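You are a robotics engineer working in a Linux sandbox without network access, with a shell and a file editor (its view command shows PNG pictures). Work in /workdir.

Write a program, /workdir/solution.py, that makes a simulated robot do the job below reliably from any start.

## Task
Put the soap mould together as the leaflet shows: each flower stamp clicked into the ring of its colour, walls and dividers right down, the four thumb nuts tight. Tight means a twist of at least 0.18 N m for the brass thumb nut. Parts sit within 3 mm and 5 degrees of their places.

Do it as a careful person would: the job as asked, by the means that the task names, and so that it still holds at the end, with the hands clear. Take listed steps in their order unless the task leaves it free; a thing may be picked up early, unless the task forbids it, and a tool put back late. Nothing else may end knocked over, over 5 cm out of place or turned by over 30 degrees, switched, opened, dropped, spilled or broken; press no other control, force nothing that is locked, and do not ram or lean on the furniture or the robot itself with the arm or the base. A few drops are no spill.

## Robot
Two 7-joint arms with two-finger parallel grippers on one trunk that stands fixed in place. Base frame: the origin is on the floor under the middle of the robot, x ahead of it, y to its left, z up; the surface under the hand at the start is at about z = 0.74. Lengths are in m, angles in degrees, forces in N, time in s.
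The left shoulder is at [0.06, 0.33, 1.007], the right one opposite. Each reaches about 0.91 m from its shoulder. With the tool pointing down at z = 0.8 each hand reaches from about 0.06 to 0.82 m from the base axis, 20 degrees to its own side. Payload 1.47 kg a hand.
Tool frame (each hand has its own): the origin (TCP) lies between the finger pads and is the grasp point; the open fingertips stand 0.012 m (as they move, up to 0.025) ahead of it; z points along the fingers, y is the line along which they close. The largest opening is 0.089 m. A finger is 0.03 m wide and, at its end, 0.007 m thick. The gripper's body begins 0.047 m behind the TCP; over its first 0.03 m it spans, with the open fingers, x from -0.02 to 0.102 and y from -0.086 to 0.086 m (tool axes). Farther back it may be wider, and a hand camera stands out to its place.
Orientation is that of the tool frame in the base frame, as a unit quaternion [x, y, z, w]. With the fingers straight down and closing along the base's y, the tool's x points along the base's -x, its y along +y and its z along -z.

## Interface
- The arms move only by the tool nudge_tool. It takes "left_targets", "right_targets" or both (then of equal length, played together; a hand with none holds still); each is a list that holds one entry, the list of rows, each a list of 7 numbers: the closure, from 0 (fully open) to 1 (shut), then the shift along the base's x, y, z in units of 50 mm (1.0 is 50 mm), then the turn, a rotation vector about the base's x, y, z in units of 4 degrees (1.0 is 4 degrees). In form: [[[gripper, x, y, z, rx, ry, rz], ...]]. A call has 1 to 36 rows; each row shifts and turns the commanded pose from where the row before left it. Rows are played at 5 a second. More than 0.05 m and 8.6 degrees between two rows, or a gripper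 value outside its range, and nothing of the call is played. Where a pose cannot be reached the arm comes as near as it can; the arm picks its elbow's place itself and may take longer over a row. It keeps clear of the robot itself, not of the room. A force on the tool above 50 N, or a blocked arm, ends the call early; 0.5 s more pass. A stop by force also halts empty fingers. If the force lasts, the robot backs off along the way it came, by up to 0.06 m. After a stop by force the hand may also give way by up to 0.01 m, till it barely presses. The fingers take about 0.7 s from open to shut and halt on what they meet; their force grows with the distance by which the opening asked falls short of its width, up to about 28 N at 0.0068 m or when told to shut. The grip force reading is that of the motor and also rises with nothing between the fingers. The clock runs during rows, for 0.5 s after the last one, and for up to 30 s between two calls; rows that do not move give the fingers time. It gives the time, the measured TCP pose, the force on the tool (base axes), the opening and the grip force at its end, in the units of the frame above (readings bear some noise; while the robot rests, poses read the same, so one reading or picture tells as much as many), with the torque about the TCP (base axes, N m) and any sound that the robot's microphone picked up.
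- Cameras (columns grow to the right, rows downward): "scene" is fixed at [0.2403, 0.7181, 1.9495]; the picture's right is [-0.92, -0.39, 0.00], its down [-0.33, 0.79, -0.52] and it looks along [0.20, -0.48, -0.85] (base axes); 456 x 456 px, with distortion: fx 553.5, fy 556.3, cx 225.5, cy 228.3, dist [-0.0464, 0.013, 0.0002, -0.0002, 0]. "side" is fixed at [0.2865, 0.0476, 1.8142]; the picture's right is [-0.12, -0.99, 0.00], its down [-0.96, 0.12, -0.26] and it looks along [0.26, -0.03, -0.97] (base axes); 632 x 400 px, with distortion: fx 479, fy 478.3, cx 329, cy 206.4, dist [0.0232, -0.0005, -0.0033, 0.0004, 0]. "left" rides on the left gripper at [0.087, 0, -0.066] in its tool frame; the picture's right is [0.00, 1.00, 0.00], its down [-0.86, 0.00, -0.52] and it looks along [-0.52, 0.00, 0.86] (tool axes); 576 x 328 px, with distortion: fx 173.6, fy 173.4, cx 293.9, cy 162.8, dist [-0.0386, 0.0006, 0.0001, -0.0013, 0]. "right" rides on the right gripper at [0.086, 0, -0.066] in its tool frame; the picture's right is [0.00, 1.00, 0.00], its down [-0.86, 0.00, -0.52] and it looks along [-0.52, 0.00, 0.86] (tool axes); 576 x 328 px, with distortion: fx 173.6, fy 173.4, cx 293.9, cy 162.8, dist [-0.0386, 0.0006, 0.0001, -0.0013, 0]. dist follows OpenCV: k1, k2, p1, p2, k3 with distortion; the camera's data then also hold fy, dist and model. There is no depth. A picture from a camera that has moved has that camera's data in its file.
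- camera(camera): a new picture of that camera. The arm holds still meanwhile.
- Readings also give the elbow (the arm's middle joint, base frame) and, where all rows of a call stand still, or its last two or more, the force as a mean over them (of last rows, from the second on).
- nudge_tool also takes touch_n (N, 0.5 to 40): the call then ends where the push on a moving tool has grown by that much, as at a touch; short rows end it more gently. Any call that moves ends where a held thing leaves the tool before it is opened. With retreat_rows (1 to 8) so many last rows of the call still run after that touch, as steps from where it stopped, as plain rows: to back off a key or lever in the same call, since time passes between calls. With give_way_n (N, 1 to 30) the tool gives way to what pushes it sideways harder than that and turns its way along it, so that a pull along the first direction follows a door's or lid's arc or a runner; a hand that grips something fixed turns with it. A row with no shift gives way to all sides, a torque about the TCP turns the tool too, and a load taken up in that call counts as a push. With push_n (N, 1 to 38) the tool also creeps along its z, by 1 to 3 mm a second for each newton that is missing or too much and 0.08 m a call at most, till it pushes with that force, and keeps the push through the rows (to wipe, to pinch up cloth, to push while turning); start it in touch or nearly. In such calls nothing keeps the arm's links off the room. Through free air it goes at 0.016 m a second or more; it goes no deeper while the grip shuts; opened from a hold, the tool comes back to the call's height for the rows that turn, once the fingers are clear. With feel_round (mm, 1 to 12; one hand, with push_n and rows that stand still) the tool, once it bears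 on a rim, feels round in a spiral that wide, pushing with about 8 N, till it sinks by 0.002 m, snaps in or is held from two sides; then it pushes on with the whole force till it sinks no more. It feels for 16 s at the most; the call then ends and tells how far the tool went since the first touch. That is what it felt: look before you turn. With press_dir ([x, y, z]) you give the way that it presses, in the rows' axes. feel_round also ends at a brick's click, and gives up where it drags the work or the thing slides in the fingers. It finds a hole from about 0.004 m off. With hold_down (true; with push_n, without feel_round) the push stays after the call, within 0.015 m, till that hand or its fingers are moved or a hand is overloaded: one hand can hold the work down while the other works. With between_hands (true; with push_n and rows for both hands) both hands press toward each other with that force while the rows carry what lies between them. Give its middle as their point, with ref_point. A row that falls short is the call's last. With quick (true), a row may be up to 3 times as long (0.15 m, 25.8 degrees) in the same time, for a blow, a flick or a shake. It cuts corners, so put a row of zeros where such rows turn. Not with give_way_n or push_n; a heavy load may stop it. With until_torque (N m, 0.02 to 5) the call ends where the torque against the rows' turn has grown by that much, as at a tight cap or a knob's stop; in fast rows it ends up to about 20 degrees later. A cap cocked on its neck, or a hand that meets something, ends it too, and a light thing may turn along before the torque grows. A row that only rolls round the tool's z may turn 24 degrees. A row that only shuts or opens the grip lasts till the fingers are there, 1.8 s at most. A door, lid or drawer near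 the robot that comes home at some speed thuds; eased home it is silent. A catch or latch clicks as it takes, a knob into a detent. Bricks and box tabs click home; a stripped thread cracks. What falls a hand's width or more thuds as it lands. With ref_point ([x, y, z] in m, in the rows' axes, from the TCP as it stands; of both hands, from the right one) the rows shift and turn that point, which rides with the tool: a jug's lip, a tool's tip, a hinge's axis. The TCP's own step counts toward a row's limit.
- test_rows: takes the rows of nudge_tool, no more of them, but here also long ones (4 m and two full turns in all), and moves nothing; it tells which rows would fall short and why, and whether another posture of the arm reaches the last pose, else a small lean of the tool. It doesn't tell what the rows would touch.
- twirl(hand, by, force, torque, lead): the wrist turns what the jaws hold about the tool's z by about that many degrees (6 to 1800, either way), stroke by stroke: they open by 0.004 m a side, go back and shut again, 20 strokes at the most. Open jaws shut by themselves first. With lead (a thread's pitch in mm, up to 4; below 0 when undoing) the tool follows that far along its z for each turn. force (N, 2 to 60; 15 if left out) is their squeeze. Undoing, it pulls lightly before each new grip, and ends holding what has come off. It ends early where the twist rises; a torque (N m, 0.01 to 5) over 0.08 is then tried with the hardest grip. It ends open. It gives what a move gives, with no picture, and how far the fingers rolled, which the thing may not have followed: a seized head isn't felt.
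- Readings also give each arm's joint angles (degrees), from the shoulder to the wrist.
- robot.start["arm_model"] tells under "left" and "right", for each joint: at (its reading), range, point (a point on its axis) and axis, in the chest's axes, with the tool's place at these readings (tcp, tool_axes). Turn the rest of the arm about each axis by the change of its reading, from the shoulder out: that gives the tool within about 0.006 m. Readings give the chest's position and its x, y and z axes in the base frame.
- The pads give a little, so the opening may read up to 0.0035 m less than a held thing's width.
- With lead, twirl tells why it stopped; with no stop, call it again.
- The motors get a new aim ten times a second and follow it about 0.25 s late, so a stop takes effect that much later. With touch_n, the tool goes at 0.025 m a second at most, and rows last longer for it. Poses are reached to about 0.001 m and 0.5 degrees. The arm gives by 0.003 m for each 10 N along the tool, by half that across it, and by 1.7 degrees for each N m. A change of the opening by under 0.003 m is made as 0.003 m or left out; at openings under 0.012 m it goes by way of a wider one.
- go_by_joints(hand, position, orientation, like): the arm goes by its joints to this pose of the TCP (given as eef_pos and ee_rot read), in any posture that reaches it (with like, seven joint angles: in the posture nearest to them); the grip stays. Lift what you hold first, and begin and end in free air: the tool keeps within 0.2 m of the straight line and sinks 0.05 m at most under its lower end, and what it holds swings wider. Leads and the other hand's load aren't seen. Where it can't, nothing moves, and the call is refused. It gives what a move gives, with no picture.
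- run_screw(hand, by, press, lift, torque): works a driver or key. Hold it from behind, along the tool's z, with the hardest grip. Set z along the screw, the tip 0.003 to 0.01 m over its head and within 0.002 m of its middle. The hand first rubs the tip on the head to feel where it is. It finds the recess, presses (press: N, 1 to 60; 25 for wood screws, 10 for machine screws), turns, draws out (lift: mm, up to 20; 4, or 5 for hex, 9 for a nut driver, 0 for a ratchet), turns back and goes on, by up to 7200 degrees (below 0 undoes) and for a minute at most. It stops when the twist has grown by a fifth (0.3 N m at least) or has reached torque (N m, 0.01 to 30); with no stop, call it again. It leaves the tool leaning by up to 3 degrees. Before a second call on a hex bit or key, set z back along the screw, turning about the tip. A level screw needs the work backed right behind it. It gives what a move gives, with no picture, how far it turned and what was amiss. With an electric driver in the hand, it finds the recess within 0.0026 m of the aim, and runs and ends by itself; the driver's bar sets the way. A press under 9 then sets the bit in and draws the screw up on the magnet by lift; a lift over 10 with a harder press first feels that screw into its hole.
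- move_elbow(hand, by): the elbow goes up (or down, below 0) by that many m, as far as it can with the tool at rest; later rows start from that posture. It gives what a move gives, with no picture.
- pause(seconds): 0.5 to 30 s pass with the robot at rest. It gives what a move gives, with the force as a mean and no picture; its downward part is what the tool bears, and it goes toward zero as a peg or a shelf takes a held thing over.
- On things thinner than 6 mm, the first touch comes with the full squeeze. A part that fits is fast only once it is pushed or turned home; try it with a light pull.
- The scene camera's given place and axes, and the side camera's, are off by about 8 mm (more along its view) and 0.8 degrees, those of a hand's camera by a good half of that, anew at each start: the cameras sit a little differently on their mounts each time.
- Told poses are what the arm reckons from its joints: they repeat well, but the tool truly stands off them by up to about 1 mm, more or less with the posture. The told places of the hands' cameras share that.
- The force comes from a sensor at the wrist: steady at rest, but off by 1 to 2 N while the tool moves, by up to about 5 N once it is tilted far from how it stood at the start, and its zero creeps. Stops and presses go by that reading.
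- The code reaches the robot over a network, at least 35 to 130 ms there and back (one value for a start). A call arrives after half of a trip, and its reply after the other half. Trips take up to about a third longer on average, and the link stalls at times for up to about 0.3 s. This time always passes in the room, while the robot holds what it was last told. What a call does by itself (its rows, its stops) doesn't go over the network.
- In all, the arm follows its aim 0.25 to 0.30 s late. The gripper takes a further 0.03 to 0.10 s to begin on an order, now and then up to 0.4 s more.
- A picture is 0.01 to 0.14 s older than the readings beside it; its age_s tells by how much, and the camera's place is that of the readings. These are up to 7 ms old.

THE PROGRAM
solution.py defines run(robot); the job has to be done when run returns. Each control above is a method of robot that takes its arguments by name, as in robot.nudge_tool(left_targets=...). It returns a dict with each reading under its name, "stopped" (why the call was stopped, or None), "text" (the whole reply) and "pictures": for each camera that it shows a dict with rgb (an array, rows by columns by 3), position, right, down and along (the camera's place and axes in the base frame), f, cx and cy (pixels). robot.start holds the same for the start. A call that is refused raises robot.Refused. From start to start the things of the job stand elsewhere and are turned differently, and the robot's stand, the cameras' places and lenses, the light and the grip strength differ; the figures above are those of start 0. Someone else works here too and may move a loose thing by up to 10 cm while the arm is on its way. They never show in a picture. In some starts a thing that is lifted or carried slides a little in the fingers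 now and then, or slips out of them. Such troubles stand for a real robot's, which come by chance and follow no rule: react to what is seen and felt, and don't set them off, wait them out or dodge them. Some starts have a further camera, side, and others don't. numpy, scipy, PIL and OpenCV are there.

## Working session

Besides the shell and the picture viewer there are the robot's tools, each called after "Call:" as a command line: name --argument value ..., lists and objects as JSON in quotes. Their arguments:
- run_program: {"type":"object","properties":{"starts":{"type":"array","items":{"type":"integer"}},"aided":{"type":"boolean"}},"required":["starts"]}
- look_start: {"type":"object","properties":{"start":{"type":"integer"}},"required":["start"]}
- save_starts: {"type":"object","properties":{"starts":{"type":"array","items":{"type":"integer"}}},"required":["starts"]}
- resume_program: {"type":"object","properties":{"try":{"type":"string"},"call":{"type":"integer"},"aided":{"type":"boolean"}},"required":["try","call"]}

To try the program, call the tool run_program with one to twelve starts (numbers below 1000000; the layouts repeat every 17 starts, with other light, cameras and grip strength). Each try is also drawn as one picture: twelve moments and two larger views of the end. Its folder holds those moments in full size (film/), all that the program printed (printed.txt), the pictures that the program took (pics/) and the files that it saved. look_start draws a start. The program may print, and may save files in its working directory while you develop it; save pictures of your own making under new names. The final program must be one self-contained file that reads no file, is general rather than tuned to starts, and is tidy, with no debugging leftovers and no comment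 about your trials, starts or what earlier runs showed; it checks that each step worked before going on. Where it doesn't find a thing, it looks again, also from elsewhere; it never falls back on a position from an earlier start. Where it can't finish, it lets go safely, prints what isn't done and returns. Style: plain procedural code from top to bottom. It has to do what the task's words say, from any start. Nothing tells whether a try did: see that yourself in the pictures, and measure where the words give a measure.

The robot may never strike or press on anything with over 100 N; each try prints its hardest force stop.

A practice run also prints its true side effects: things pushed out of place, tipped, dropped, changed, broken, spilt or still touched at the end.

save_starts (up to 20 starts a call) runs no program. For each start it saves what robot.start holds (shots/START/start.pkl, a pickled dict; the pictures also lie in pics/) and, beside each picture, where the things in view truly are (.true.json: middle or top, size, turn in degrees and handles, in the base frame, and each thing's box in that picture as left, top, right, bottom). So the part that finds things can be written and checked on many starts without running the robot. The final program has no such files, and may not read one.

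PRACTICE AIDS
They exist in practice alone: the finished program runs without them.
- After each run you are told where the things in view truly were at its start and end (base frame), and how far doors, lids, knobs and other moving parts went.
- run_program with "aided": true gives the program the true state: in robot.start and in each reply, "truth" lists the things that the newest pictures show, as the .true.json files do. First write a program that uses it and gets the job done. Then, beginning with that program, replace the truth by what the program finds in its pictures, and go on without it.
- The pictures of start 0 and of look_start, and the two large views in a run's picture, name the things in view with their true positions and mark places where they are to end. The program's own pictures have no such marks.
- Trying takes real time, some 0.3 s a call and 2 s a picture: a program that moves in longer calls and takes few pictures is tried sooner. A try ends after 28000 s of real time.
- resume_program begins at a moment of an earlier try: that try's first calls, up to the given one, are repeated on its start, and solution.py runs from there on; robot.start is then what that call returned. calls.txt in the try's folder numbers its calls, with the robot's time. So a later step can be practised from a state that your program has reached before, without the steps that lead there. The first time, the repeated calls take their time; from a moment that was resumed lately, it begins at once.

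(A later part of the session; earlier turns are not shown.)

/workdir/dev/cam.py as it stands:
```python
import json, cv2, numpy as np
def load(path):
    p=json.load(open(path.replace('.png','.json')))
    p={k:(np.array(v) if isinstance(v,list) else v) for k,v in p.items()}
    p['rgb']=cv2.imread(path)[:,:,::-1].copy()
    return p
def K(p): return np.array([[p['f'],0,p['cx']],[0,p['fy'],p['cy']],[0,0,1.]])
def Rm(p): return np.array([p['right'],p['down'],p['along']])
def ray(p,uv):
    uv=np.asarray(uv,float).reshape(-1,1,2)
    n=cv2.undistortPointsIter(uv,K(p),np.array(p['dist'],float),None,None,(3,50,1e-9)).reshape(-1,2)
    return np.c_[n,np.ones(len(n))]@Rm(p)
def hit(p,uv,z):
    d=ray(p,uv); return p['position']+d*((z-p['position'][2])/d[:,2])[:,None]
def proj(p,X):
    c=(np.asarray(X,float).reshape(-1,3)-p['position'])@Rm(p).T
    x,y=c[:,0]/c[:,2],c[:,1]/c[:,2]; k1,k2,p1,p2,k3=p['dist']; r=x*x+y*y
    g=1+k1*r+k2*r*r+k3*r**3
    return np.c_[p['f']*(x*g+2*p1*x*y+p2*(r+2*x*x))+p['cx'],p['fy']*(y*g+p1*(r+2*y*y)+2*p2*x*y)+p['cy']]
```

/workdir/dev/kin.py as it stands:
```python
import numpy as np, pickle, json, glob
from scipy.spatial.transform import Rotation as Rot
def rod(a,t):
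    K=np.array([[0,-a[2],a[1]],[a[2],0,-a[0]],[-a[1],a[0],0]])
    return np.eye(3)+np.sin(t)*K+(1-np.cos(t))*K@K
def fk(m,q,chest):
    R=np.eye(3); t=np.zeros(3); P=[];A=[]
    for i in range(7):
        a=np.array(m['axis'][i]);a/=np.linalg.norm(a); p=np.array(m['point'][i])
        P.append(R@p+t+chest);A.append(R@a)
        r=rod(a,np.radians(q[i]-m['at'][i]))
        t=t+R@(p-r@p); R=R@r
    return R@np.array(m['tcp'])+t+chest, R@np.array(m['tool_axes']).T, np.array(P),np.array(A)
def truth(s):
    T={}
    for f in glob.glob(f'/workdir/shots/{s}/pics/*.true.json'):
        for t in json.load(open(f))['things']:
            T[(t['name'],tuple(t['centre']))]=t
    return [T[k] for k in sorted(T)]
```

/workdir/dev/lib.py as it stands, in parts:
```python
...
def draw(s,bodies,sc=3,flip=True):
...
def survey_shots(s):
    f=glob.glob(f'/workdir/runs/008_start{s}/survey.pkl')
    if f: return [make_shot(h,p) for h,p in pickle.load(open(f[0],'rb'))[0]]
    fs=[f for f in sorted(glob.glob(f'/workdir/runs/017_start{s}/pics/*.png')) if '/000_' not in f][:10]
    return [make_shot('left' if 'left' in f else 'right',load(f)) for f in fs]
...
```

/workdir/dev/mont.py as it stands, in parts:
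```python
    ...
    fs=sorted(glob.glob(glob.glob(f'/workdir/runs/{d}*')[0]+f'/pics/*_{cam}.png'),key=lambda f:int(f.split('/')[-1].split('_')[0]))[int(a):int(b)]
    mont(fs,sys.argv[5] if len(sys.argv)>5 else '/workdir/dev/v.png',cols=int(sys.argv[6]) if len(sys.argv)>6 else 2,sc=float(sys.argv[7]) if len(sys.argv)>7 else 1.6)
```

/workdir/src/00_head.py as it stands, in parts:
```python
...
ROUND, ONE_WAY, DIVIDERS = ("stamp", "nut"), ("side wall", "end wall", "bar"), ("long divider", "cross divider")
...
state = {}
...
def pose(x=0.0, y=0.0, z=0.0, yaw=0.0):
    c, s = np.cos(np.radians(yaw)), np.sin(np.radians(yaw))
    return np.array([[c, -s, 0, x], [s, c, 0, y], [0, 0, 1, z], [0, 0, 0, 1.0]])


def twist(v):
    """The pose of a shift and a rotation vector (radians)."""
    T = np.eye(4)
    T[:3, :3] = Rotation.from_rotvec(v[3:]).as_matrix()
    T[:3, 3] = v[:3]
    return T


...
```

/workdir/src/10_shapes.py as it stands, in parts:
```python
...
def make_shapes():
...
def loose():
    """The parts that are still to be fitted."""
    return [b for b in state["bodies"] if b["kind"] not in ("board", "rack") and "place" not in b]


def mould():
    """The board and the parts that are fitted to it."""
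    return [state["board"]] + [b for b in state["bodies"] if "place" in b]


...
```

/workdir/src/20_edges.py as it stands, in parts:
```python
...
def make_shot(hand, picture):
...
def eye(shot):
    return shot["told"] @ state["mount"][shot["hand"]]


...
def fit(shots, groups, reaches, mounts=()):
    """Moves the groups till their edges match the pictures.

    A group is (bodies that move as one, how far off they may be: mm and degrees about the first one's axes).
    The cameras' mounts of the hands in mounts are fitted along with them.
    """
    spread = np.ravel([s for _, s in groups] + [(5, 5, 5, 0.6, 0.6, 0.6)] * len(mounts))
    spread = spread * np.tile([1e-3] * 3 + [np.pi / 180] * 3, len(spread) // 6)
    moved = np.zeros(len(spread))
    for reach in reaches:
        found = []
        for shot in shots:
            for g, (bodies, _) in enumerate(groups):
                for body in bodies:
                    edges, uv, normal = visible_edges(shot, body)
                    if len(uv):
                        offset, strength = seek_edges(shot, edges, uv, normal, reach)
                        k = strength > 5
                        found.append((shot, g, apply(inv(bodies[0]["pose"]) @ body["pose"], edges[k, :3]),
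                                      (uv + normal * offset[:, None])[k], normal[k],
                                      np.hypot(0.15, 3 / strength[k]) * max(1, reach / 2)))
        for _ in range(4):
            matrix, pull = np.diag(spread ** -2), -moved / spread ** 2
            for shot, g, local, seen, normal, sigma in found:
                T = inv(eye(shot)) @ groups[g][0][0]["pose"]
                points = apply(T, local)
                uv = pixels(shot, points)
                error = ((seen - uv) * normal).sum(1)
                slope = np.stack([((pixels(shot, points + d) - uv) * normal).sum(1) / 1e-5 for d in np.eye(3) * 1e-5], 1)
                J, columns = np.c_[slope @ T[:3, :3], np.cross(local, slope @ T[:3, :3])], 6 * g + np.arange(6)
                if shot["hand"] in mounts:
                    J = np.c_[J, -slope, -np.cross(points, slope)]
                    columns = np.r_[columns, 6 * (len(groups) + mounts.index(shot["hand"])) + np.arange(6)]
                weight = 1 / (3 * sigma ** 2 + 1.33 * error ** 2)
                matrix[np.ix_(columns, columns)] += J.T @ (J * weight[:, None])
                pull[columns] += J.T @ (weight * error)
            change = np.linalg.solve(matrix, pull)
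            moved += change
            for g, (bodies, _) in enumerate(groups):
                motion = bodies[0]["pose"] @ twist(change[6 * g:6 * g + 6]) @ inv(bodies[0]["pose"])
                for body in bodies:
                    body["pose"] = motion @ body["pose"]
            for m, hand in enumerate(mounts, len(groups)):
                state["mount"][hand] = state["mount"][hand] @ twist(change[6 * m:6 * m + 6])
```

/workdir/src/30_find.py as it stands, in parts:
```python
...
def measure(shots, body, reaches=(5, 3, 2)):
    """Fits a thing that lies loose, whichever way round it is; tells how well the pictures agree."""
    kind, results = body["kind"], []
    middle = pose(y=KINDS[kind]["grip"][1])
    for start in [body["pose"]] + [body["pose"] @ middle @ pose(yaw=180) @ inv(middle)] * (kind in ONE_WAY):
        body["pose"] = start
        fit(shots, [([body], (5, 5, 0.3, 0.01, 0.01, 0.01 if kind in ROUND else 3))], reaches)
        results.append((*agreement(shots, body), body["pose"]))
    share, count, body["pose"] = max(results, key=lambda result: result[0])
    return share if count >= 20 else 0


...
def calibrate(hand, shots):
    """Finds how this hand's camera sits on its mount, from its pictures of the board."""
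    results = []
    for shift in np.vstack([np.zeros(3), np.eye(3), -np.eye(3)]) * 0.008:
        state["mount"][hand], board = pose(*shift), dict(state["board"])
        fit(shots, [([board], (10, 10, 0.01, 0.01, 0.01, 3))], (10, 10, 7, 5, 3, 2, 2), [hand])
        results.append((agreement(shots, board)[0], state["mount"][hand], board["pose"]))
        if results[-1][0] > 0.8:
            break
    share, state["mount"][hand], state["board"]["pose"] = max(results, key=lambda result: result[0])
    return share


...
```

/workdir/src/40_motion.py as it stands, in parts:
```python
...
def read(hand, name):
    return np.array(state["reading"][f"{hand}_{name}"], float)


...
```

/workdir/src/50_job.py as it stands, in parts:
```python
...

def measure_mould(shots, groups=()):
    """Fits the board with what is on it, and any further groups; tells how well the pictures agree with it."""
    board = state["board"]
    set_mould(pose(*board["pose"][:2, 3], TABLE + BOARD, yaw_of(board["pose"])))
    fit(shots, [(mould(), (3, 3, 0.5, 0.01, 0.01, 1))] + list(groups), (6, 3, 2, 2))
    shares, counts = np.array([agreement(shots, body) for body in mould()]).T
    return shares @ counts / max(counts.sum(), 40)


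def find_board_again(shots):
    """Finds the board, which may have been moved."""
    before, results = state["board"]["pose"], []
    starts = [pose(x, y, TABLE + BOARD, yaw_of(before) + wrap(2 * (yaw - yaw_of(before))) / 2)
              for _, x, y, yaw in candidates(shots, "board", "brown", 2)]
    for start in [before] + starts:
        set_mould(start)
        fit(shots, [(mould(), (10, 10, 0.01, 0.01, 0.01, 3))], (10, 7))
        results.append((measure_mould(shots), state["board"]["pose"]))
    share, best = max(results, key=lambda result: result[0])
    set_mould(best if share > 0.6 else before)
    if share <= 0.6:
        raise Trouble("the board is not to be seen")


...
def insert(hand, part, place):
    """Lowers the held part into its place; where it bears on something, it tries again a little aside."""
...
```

```bash
cd /workdir && sed -n '/== FIT end wall/,/== FIT long/p' runs/018_start36/printed.txt | cut -c1-420 | head -50; ls runs/018_start36/pics | wc -l;  ls runs/018_start39/pics | tail -30 | tr '\n' ' '; ls runs/018_start39/film
```

```text
#378 t552 == FIT end wall blue right (585.8 -148.4 740.1 y5.7) -> (574.9 -61.2 760.5 y-7.7) grip (0.0 0.0 47.0 y180.0) o36
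#383 t567    measure end wall [-0.2 -0.5 -0.   0. ] 1.00/117 0.93/116
#385 t571    measure end wall [0.1 0.1 0.2 0. ] 0.99/198 0.95/200
#388 t577    mould [-0.1 -0.7 -0.2 -0. ] 0.90 | end wall [ 1.1 -0.4  0.9  0.  -0.1 -0.1] 0.97/38
#393 t582    mould [0.2 0.1 0.2 0. ] 0.92 | end wall [-0.2  0.2  0.4 -0.  -0.1  0.1] 1.00/43
#410 t598    bear 10 floor801.2 end (574.9 -61.0 806.8 y172.7) side1.7 n17 821.3:0 817.8:0 813.1:0 809.7:0 806.9:4 806.8:9 806.8:9 806.8:11 806.8:2
#413 t600    mould [-0.1 -0.1 -0.4 -0. ] 0.91 | end wall [ 1.1  0.4  0.8 -0.   0.   0. ] 0.97/67
#413 t600 == FIT end wall blue right (603.5 -271.2 740.3 y157.7) -> (599.1 111.0 760.0 y172.3) grip (0.0 0.0 47.0 y-0.0) o36
#416 t606    measure end wall [ 0.2  0.  -0.2 -0.1] 0.99/116 0.94/114
#418 t609    measure end wall [-0.1  0.2  0.3 -0. ] 0.98/215 0.93/215
#420 t612    ! nudge_tool (603.5 -271.1 887.7 y157.9) o0.0 stopped in row 6 (right hand): the held thing left the tool; the commanded pose is now the measured one
#420 t612 TROUBLE the right arm did not get to its place (stopped in row 6 (right hand): the held thing left the tool; the commanded pose is now the measured one) ['fit_part', 'insert', 'line_up', 'travel', 'move']
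#420 t612    NOT HELD o0.0
Looking again: the right arm did not get to its place (stopped in row 6 (right hand): the held thing left the tool; the commanded pose is now the measured one).
#441 t657    mould [ 0.1 -0.1  0.1  0. ] 0.79
#441 t657    mould [ 0.  -0.1  0.1  0. ] 0.79
#441 t657    mould [-0.1  0.2  1.2  0.5] 0.26
#441 t657 survey cpu23 ['green', 'purple', 'orange'] board 587,25,82; side wall 674,14,82; side wall 500,36,-98; end wall 577,-61,-8; stamp 555,84,7; stamp 634,73,7; stamp 547,30,7; stamp 627,20,7; stamp 540,-25,7; stamp 620,-34,7; end wall 606,-271,160; bar 515,-400,25; bar 599,-556,-28; cross divider 674,256,66; cross divider 621,279,66; long divider 567,301,66; nut 426,3,-0; nut 293,-431,-0; nut 368,-499,0; nut 32
#441 t657 == FIT end wall blue right (606.0 -270.8 740.2 y159.6) -> (598.8 111.0 760.1 y172.3) grip (0.0 0.0 47.0 y-0.0) o36
#446 t690    measure end wall [ 0.1  0.1 -0.2 -0. ] 0.99/116 0.92/117
#448 t694    measure end wall [-0.   0.   0.3  0. ] 1.00/221 0.93/224
#450 t698    ! nudge_tool (580.2 -125.8 895.0 y164.3) o0.0 heard: thud / stopped in row 12 (right hand): the held thing left the tool; the commanded pose is now the measured one
#450 t698 TROUBLE the right arm did not get to its place (stopped in row 12 (right hand): the held thing left the tool; the commanded pose is now the measured one) ['fit_part', 'insert', 'line_up', 'travel', 'move']
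#450 t698    NOT HELD o0.0
Looking again: the right arm did not get to its place (stopped in row 12 (right hand): the held thing left the tool; the commanded pose is now the measured one).
#471 t741    mould [ 0.1 -0.  -0.1  0. ] 0.80
#471 t741    mould [ 0.  -0.1 -0.   0. ] 0.80
#471 t741    mould [-0.7 -0.6  0.9  0.6] 0.24
#471 t741 survey cpu25 ['green', 'purple', 'orange'] board 587,25,82; side wall 674,13,82; side wall 501,36,-98; end wall 577,-61,-8; stamp 555,84,7; stamp 634,73,7; stamp 547,30,7; stamp 627,19,7; stamp 540,-25,7; stamp 620,-35,7; end wall 578,-203,162; bar 515,-400,25; bar 599,-555,-28; cross divider 621,280,66; cross divider 674,256,66; long divider 567,301,66; nut 426,3,0; nut 328,-29,0; nut 293,-431,0; nut 368,-
#471 t741 == FIT end wall blue right (578.2 -203.4 740.1 y162.3) -> (599.0 111.0 760.0 y172.3) grip (0.0 0.0 47.0 y-0.0) o36
#475 t777    measure end wall [ 0.6  0.2 -0.  -0.1] 1.00/116 0.94/118
#477 t780    measure end wall [-0.1  0.1  0.3  0.1] 1.00/216 0.94/219
#480 t786    mould [-0.3 -0.   0.5  0. ] 0.87 | end wall [-1.2  0.1 -0.8 -0.   1.8 -0.2] 0.98/45
#483 t789    mould [ 0.4  0.   0.1 -0. ] 0.89 | end wall [ 1.9 -0.2  1.8  0.  -1.8  0.1] 1.00/41
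#488 t795    mould [-0.4 -0.2 -0.1  0. ] 0.88 | end wall [-0.9  0.4 -0.7 -0.   0.5  0. ] 0.98/47
#493 t800    mould [-0.1  0.1 -0.   0. ] 0.88 | end wall [ 0.8 -0.1  0.7  0.  -0.5  0. ] 1.00/44
#513 t818    bear 10 floor801.5 end (599.7 110.8 806.4 y172.3) side1.5 n20 810.8:0 807.9:0 806.8:4 806.6:6 806.6:8 806.6:10 806.6:10 806.6:12 806.4:2
#516 t821    mould [ 0.1  0.   0.3 -0. ] 0.89 | end wall [ 0.9 -0.2 -0.6  0.  -1.   0. ] 0.91/90
#516 t821 == FIT long divider yellow left (567.2 301.1 748.5 y65.9) -> (587.3 24.5 760.7 y82.3) grip (0.0 0.0 50.0 y-0.0) o27
308
254_right.json 254_right.png 256_right.json 256_right.png 258_right.json 258_right.png 265_left.json 265_left.png 269_left.json 269_left.png 272_left.json 272_left.png 274_left.json 274_left.png 276_left.json 276_left.png 278_left.json 278_left.png 281_right.json 281_right.png 283_right.json 283_right.png 286_right.json 286_right.png 288_right.json 288_right.png 290_right.json 290_right.png 297_left.json 297_left.png 00_0s.png
01_31s.png
02_57s.png
03_96s.png
04_134s.png
05_171s.png
06_202s.png
07_254s.png
08_302s.png
09_395s.png
10_474s.png
11_580s.png
```

View /workdir/runs/018_start39/film.png

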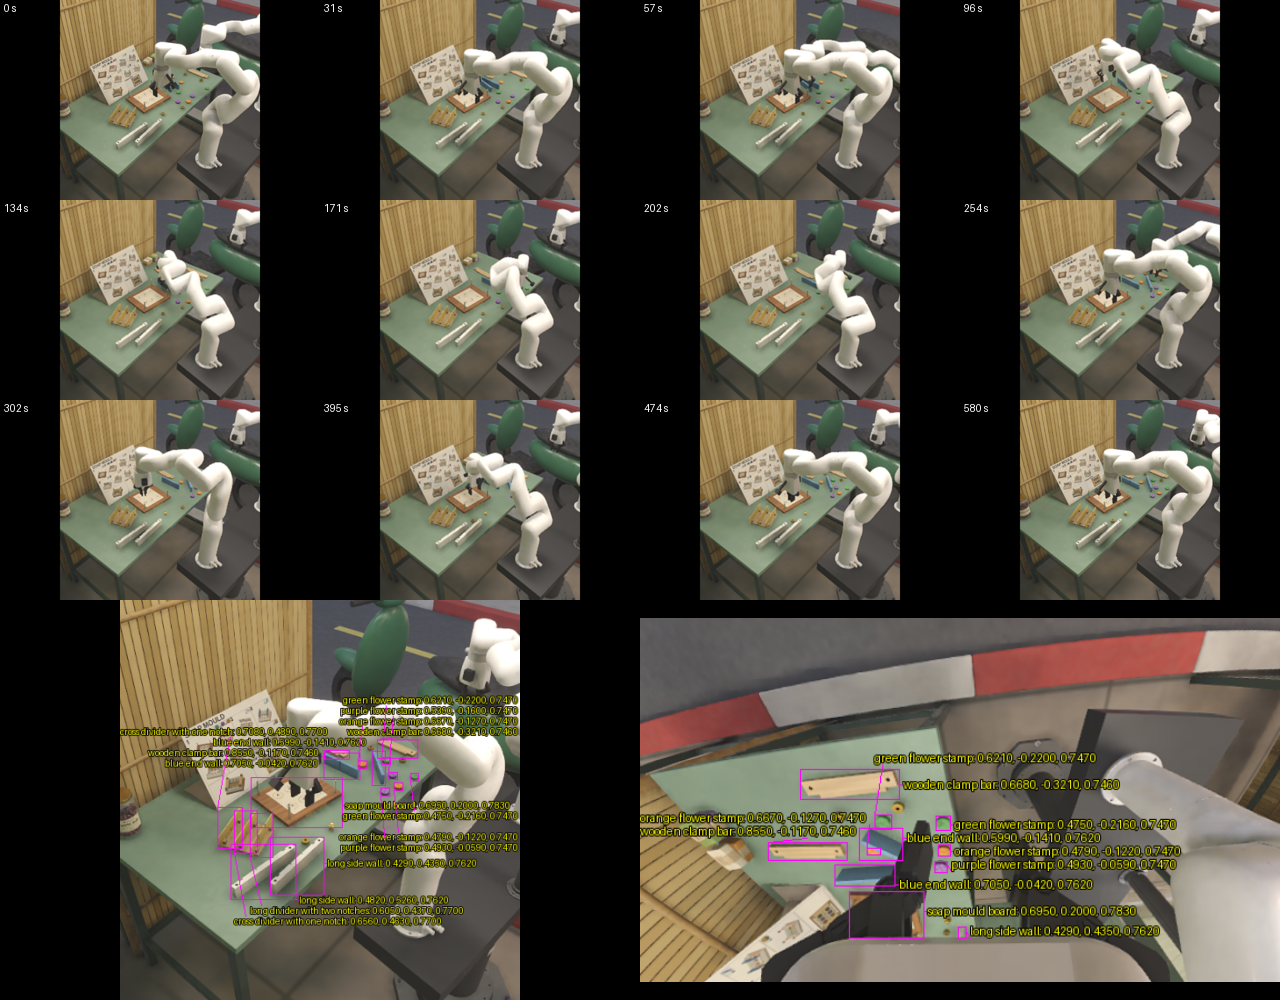

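```bash
cd /workdir/dev && cat > crop.py <<'E'
import sys,glob,cv2,numpy as np
from cam import *
def pics(run):
    d=glob.glob(f'/workdir/runs/{run}')[0]
    return sorted([f for f in glob.glob(d+'/pics/*.png') if 'left' in f or 'right' in f],key=lambda f:int(f.split('/')[-1].split('_')[0]))
def crop(f,X,r=40,size=320):
    p=load(f); u,v=proj(p,[X])[0]; im=cv2.copyMakeBorder(p['rgb'][:,:,::-1],300,300,300,300,0); u=int(np.clip(u,0,576))+300; v=int(np.clip(v,0,328))+300
    im=cv2.resize(im[v-r:v+r,u-r:u+r][::-1,::-1],(size,size),interpolation=cv2.INTER_CUBIC).copy(); cv2.putText(im,f.split('/')[-1][:-4],(3,14),0,.5,(0,0,255),1); return im
def sheet(ims,cols=4):
    while len(ims)%cols: ims.append(ims[0]*0)
    cv2.imwrite('/workdir/dev/v.png',np.vstack([np.hstack(ims[i:i+cols]) for i in range(0,len(ims),cols)]))
E
python3 - <<'E'
from crop import *
fs=pics('018_start39'); n=lambda k:[f for f in fs if f'/{k}_' in f][0]
print([f.split('/')[-1][:-4] for f in fs[30:]])
sheet([crop(n(297),(.49,.23,.75),30),crop(fs[-13],(.49,.23,.75),30)]+[crop(f,(.5,.24,.75),30) for f in fs if 150<int(f.split('/')[-1].split('_')[0])<166][:2])
E
```

```text
['141_right', '160_right', '167_left', '169_left', '176_left', '178_left', '180_left', '182_left', '185_left', '189_right', '191_right', '194_right', '196_right', '198_right', '205_left', '207_left', '225_left', '230_left', '232_left', '237_left', '239_left', '242_left', '244_left', '246_left', '249_right', '251_right', '254_right', '256_right', '258_right', '265_left', '269_left', '272_left', '274_left', '276_left', '278_left', '281_right', '283_right', '286_right', '288_right', '290_right', '297_left']
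```

View /workdir/dev/v.png

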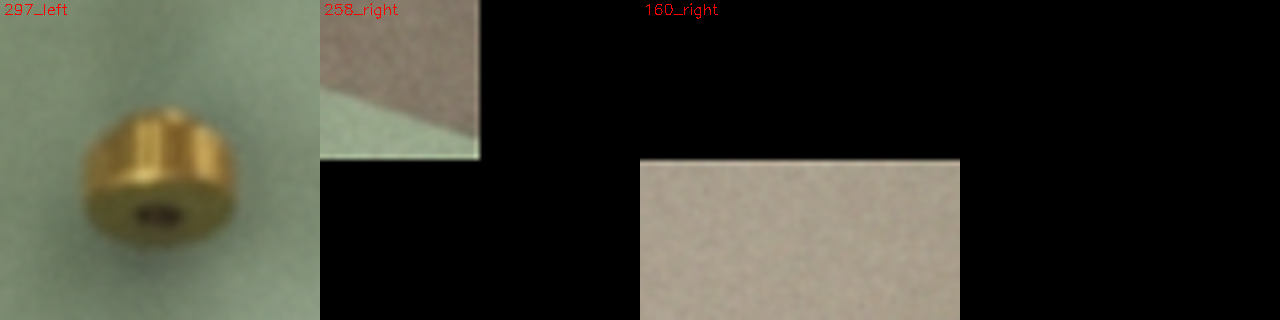

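```bash
cd /workdir/dev && ls ../runs/018_start34/*.pkl | tr '\n' ' ' | sed 's#../runs/018_start34/##g'; sed -n '/#592 t905 == FIT cross/,/#738/p' ../runs/018_start34/printed.txt | cut -c1-170 | head -24; cat >> lib.py <<'E'
def runpics(run):
    d=glob.glob(f'/workdir/runs/{run}')[0]
    calls=[l.split() for l in open(d+'/calls.txt')]
    cams=[int(c[0]) for c in calls if c[3]=='camera']
    fs=sorted([f for f in glob.glob(d+'/pics/*.png') if '/000_' not in f],key=lambda f:int(f.split('/')[-1].split('_')[0]))
    return dict(zip(cams,fs))
def runshot(run,n):
    f=runpics(run)[n]; return make_shot('left' if 'left' in f.split('/')[-1] else 'right',load(f))
def runstate(run,n):
    state.clear(); state.update(pickle.load(open(glob.glob(f'/workdir/runs/{run}')[0]+f'/state{n}.pkl','rb'))); state['shapes']=make_shapes()
def masked(s,bodies,sc=2):
    im=draw(s,bodies,sc,False); m=cv2.resize((~s['clear']).astype(np.uint8),None,fx=sc,fy=sc,interpolation=0)>0; im[m]=im[m]*.7+np.array([60,0,60]); return im[::-1,::-1].copy()
E
python3 - <<'E'
from lib import *
ims=[]
for run,n in (('018_start34',703),('018_start34',846)):
    runstate(run,n); s=runshot(run,n); b=[b for b in loose() if 'held' in b and 'div' in b['kind']]; ims.append(masked(s,b,3)[:,500:1250])
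cv2.imwrite('v.png',np.hstack(ims))
E
```

```text
state120.pkl state131.pkl state169.pkl state205.pkl state244.pkl state281.pkl state323.pkl state357.pkl state365.pkl state388.pkl state41.pkl state426.pkl state469.pkl state508.pkl state543.pkl state592.pkl state64.pkl state703.pkl state734.pkl state846.pkl state88.pkl state98.pkl #592 t905 == FIT cross divider yellow left (719.4 319.4 747.4 y98.9) -> (560.4 71.0 760.6 y99.0) grip (25.0 -0.0 50.0 y180.0) o27
#595 t912    measure cross divider [-0.1 -0.3  0.2 -0.2] 0.96/85
#597 t915    measure cross divider [ 0.  -0.1  0.6 -0. ] 0.89/161
#600 t922    mould [ 0.2  1.  -0.1  0.1] 0.79 | cross divider [ 0.4 -0.3  0.6  0.1  0.1  0. ] 0.93/30
#605 t927    mould [-0.1 -0.3  0.1 -0. ] 0.77 | cross divider [ 2.3  0.3  0.8  0.2 -1.6  0.2] 1.00/30
#610 t932    mould [-0.2 -0.2 -0.  -0. ] 0.81 | cross divider [ 2.2  0.4  0.6  0.1 -1.6  0.2] 0.93/28
#615 t938    mould [0.3 0.2 0.  0. ] 0.82 | cross divider [ 1.8 -0.   0.8  0.1 -0.9 -0. ] 0.83/29
#620 t943    mould [ 0.   0.3 -0.   0. ] 0.82 | cross divider [ 1.8 -0.   0.9  0.2 -0.7  0.1] 0.80/30
#625 t949    mould [-0.2 -0.2  0.  -0. ] 0.76 | cross divider [ 2.6 -0.  -0.2 -0.  -1.8  0.2] 0.83/30
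#646 t968    bear 10 floor799.5 end (554.5 95.4 826.6 y-81.4) side2.3 n17 835.0:5 832.6:6 830.3:5 829.3:6 827.8:6 827.4:7 827.2:9 827.1:12 826.6:0
#653 t974    bear 20 floor799.5 end (554.9 95.5 826.2 y-81.2) side2.0 n7 826.4:5 826.3:10 826.0:15 826.0:17 825.8:18 825.4:20 826.2:-0
#656 t978    mould [-0.1 -0.   0.  -0. ] 0.75 | cross divider [ 0.1  0.2  0.9  0.2 -0.2  0.3] 0.55/33
#660 t982    mould [-0.1 -0.2 -0.1  0. ] 0.76 | cross divider [ 2.4  0.2  2.3  0.2 -1.   0.2] 0.69/39
#665 t988    mould [ 0.   0.1  0.1 -0. ] 0.71 | cross divider [ 1.5  0.3  1.2  0.2  0.4 -0. ] 0.68/34
#670 t993    mould [-0.1 -0.1 -0.2 -0. ] 0.64 | cross divider [ 2.   0.5  1.6  0.1  0.1 -0. ] 0.76/33
#675 t999    mould [ 0.3 -0.1  0.1 -0. ] 0.68 | cross divider [ 1.5  0.   3.3  0.3  0.4 -0.1] 0.74/35
#680 t1004    mould [0.3 0.1 0.3 0. ] 0.68 | cross divider [ 1.4 -0.4 -1.6 -0.3 -0.7  0.1] 0.72/36
#693 t1017    bear 10 floor791.8 end (559.2 83.0 829.3 y-82.0) side1.6 n9 843.3:-0 839.6:0 835.2:-0 831.8:0 829.6:3 829.5:6 829.4:9 829.3:10 829.3:0
#700 t1023    bear 20 floor791.8 end (558.0 83.9 828.8 y-82.0) side3.7 n7 829.2:7 829.1:13 828.9:14 828.7:18 828.7:20 828.6:22 828.8:1
#703 t1027    mould [-0.2 -0.2 -0.1 -0. ] 0.69 | cross divider [ 1.4  0.2  1.3  0.4 -1.3  0.5] 0.40/67
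#703 t1027 TROUBLE the cross divider has slipped in the fingers ['advance', 'fit_part', 'insert', 'line_up', 'measure_load']
#709 t1037    bear 4 floor774.1 end (721.9 329.3 809.2 y-82.3) side2.3 n4 809.2:2 809.2:4 809.2:5 809.2:-0
Looking again: the cross divider has slipped in the fingers.
#734 t1085    mould [-0.1  0.1 -0.7 -0. ] 0.80
```

View /workdir/dev/v.png

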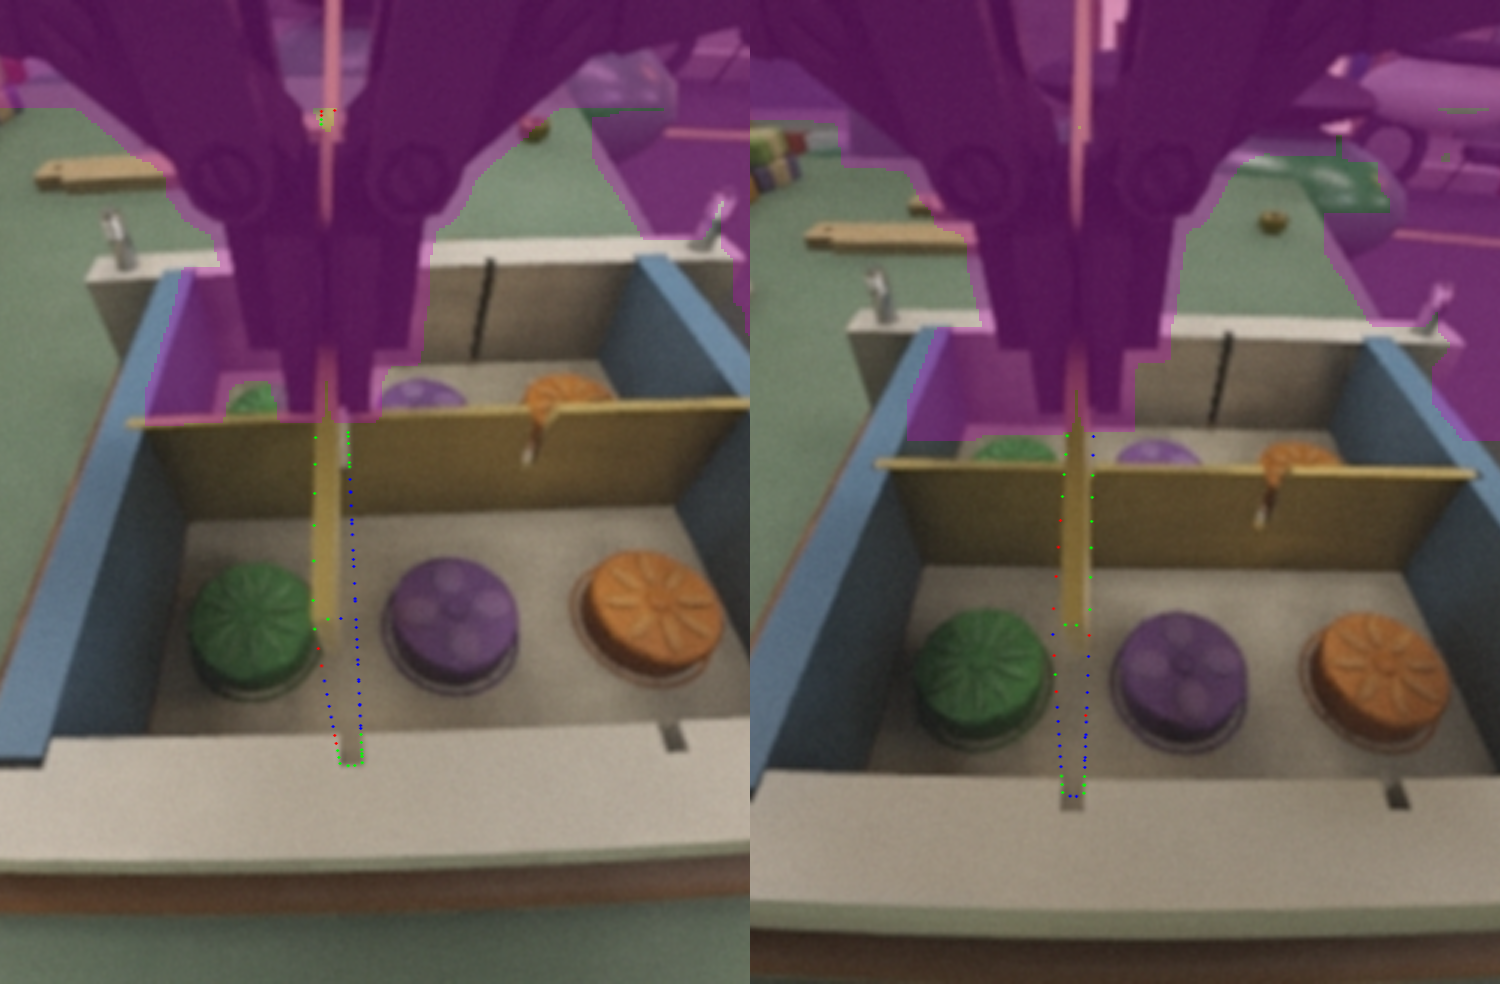

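```bash
cd /workdir && cat > dev/stat1.py <<'E'
import sys,re,glob
for f in sorted(sum([glob.glob(f'/workdir/runs/{a}*/printed.txt') for a in sys.argv[1:]],[])):
    print(f.split('/')[-2]); cur=None
    for l in open(f):
        if '== FIT' in l or '== SHIFT' in l:
            if cur and cur[1:]: print('  ',*cur)
            cur=[' '.join(l.split()[4:6])]; first=True; b=True
        elif cur and '|' in l and first: cur.append(l.split('|')[1].strip().split('[',1)[1]); first=False
        elif cur and ' bear ' in l and b: cur.append('z'+l.split('end')[1].split()[2]); b=False
    if cur: print('  ',*cur)
E
python3 dev/stat1.py 018_start34 018_start36 | grep -v -E "^   (nut|side wall z)"; grep -A12 "== BOARD" runs/018_start50/printed.txt | cut -c1-150 | grep -E "BOARD|mould|HELD|board" | head -24
```

```text
018_start34
   stamp green  1.   0.2  0.5  0.   0.1 -0. ] 0.86/28 z788.6
   stamp purple  0.4 -0.3  1.   0.  -0.  -0. ] 0.85/20 z787.0
   stamp orange -0.2 -0.4 -0.   0.1 -0.   0. ] 0.90/40 z788.1
   stamp green  0.6 -0.2  1.  -0.  -0.  -0. ] 0.87/31 z788.0
   stamp purple  0.5 -0.7  1.5 -0.1  0.   0. ] 0.86/28 z787.0
   stamp orange  0.2  0.3 -0.1 -0.  -0.  -0. ] 0.84/43 z788.1
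   side wall  0.4  0.4 -0.5 -0.1  0.1 -0. ] 0.98/56 z807.6
   side wall  0.9 -0.6  0.9  0.1 -0.2 -0.1] 0.98/56 z806.7
   end wall  0.9 -0.6  0.6  0.1 -0.2 -0. ] 0.98/57 z806.6
   end wall  0.9 -0.6  0.8  0.1 -0.3 -0. ] 1.00/62 z807.0
   long divider  0.2 -0.3  0.1  0.   0.1 -0.1] 0.84/19 z810.6
   cross divider  0.4 -0.3  0.6  0.1  0.1  0. ] 0.93/30 z826.6
   cross divider  3.9 -0.4  0.5  0.  -2.1  0.1] 0.90/30 z825.9
018_start36
   stamp green -0.1 -0.6  0.1 -0.   0.  -0. ] 0.93/15 z787.9
   stamp orange  0.6  1.4  0.4 -0.   0.  -0. ] 0.80/30 z788.1
   stamp orange  0.3  0.3  1.1 -0.1 -0.   0. ] 0.91/32 z787.4
   stamp green -0.4  0.2  0.3 -0.   0.   0. ] 1.00/11 z788.5
   stamp purple -0.1 -0.3  1.2 -0.  -0.   0. ] 1.00/11 z788.5
   stamp purple -0.4  1.   0.2  0.  -0.   0. ] 0.90/10 z787.3
   side wall  0.2  0.5 -0.5  0.1 -0.1 -0.1] 0.95/107 z807.6
   side wall  0.2  0.8 -0.7 -0.1  0.1 -0. ] 0.94/110 z808.1
   end wall  1.1 -0.4  0.9  0.  -0.1 -0.1] 0.97/38 z806.8
   end wall -1.2  0.1 -0.8 -0.   1.8 -0.2] 0.98/45 z806.4
   long divider -0.5  0.7  1.7 -0.  -0.2  0.1] 0.90/39 z830.7
   long divider -0.8  0.8  0.7 -0.1 -0.7 -0.1] 0.97/38 z809.9
   cross divider
#110 t211 == BOARD (735.9 108.8 760.0 y174.5) -> (565.9 58.8 760.0 y174.5)
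#115 t223    mould [-0.1 -0.1  0.4 -0. ] 0.92
#117 t226    mould [-0.1  0.   0.1 -0. ] 0.86
#123 t240    mould [ 0.6  0.4 -3.6  0.4] 0.14
#123 t240 TROUBLE the board did not follow the hand ['assemble', 'bring_board', 'shift_board']
Looking again: the board did not follow the hand.
#145 t284    mould [-1.3 -1.2  0.2  0.5] 0.21
#145 t284    mould [-0.1  0.   0.  -0. ] 0.86
#145 t284    mould [-0.6 -0.5  0.3  0.2] 0.21
#145 t284 survey cpu20 ['orange', 'purple', 'green'] board 618,87,-167; side wall 553,404,94; side wall 466,439,-64; end wall 718,-76,-163; end wall 7
#145 t284 == BOARD (617.6 86.5 760.0 y-167.4) -> (547.6 76.5 760.0 y-167.4)
#149 t316    mould [-0.4  0.1  0.3 -0. ] 0.93
#151 t319    mould [ 0.1 -0.1  0.3  0. ] 0.85
#152 t321    NOT HELD o0.0
#152 t321 TROUBLE the fingers missed the board ['assemble', 'bring_board', 'shift_board', 'take']
Looking again: the fingers missed the board.
#175 t365    mould [-0.1 -0.1 -0.6  0. ] 0.88
#175 t365    mould [-0. -0.  0.  0.] 0.88
#175 t365    mould [ 0.2 -0.2  0.3  0.2] 0.21
#175 t365 survey cpu20 ['orange', 'purple', 'green'] board 618,86,-167; side wall 553,404,94; side wall 465,439,-64; end wall 718,-76,17; end wall 786
#175 t365 == BOARD (617.5 86.3 760.0 y-167.4) -> (547.5 76.3 760.0 y-167.4)
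#179 t398    mould [-0.5 -0.2  0.1  0. ] 0.95
#181 t400    mould [-0.2 -0.1  0.2 -0. ] 0.85
#186 t410    mould [-0.7 -0.1  1.7  1.2] 0.27
```

```bash
cd /workdir && python3 - <<'E'
def sub(p,a,b,n=1):
    s=open(p).read(); assert s.count(a)>=1,(p,a); open(p,'w').write(s.replace(a,b))
def between(p,a,b,new):
    s=open(p).read(); i=s.index(a); j=s.index(b,i) if b else len(s); open(p,'w').write(s[:i]+new+s[j:])
e='src/20_edges.py'
sub(e,'''    A group is (bodies that move as one, how far off they may be: mm and degrees about the first one's axes).
''','''    A group is (bodies that move as one, a frame, how far off they may be: mm and degrees about that frame's axes).
''')
sub(e,'''    spread = np.ravel([s for _, s in groups] + [(5, 5, 5, 0.6, 0.6, 0.6)] * len(mounts))
''','''    frames = [frame for _, frame, _ in groups]
    spread = np.ravel([s for _, _, s in groups] + [(5, 5, 5, 0.6, 0.6, 0.6)] * len(mounts))
''')
sub(e,'for g, (bodies, _) in enumerate(groups):','for g, (bodies, _, _) in enumerate(groups):')
sub(e,'inv(bodies[0]["pose"]) @ body["pose"], edges[k, :3])','inv(frames[g]) @ body["pose"], edges[k, :3])')
sub(e,'T = inv(eye(shot)) @ groups[g][0][0]["pose"]','T = inv(eye(shot)) @ frames[g]')
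sub(e,'''                motion = bodies[0]["pose"] @ twist(change[6 * g:6 * g + 6]) @ inv(bodies[0]["pose"])
''','''                motion = frames[g] @ twist(change[6 * g:6 * g + 6]) @ inv(frames[g])
                frames[g] = motion @ frames[g]
''')
f='src/30_find.py'
sub(f,'fit(shots, [([body], (5, 5, 0.3, 0.01, 0.01, 0.01 if kind in ROUND else 3))], reaches)','fit(shots, [([body], pose(*start[:3, 3]), (5, 5, 0.3, 0.01, 0.01, 0.01 if kind in ROUND else 3))], reaches)')
sub(f,'fit(shots, [([board], (10, 10,','fit(shots, [([board], board["pose"], (10, 10,')
j='src/50_job.py'
sub(j,'''def measure_mould(shots, groups=()):''','''def measure_mould(shots, groups=(), mounts=()):''')
sub(j,'fit(shots, [(mould(), (3, 3, 0.5, 0.01, 0.01, 1))] + list(groups), (6, 3, 2, 2))','fit(shots, [(mould(), board["pose"], (3, 3, 0.5, 0.01, 0.01, 1))] + list(groups), (6, 3, 2, 2), mounts)')
sub(j,'fit(shots, [(mould(), (10, 10,','fit(shots, [(mould(), start, (10, 10,')
E
python3 - <<'E'
import sys; sys.path.insert(0,'/workdir/dev')
from crop import *
import pickle
fs=pics('016_start11')
d=[]
for f in pics('018_start39')+fs:
    p=load(f)
    for X in ((.501,.241,.748),(.4995,.3395,.748),(.4806,-.3725,.748),(.4655,.0907,.826)):
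        c=np.array(X)-p['position']; u,v=proj(p,[X])[0]
        if np.linalg.norm(c)<.17 and 30<u<540 and 30<v<300 and (('018' in f)==(X[0]>.49)): d.append((f,X))
print(len(d)); sheet([crop(f,X,32) for f,X in d[:8]])
E
```

```text
12
```

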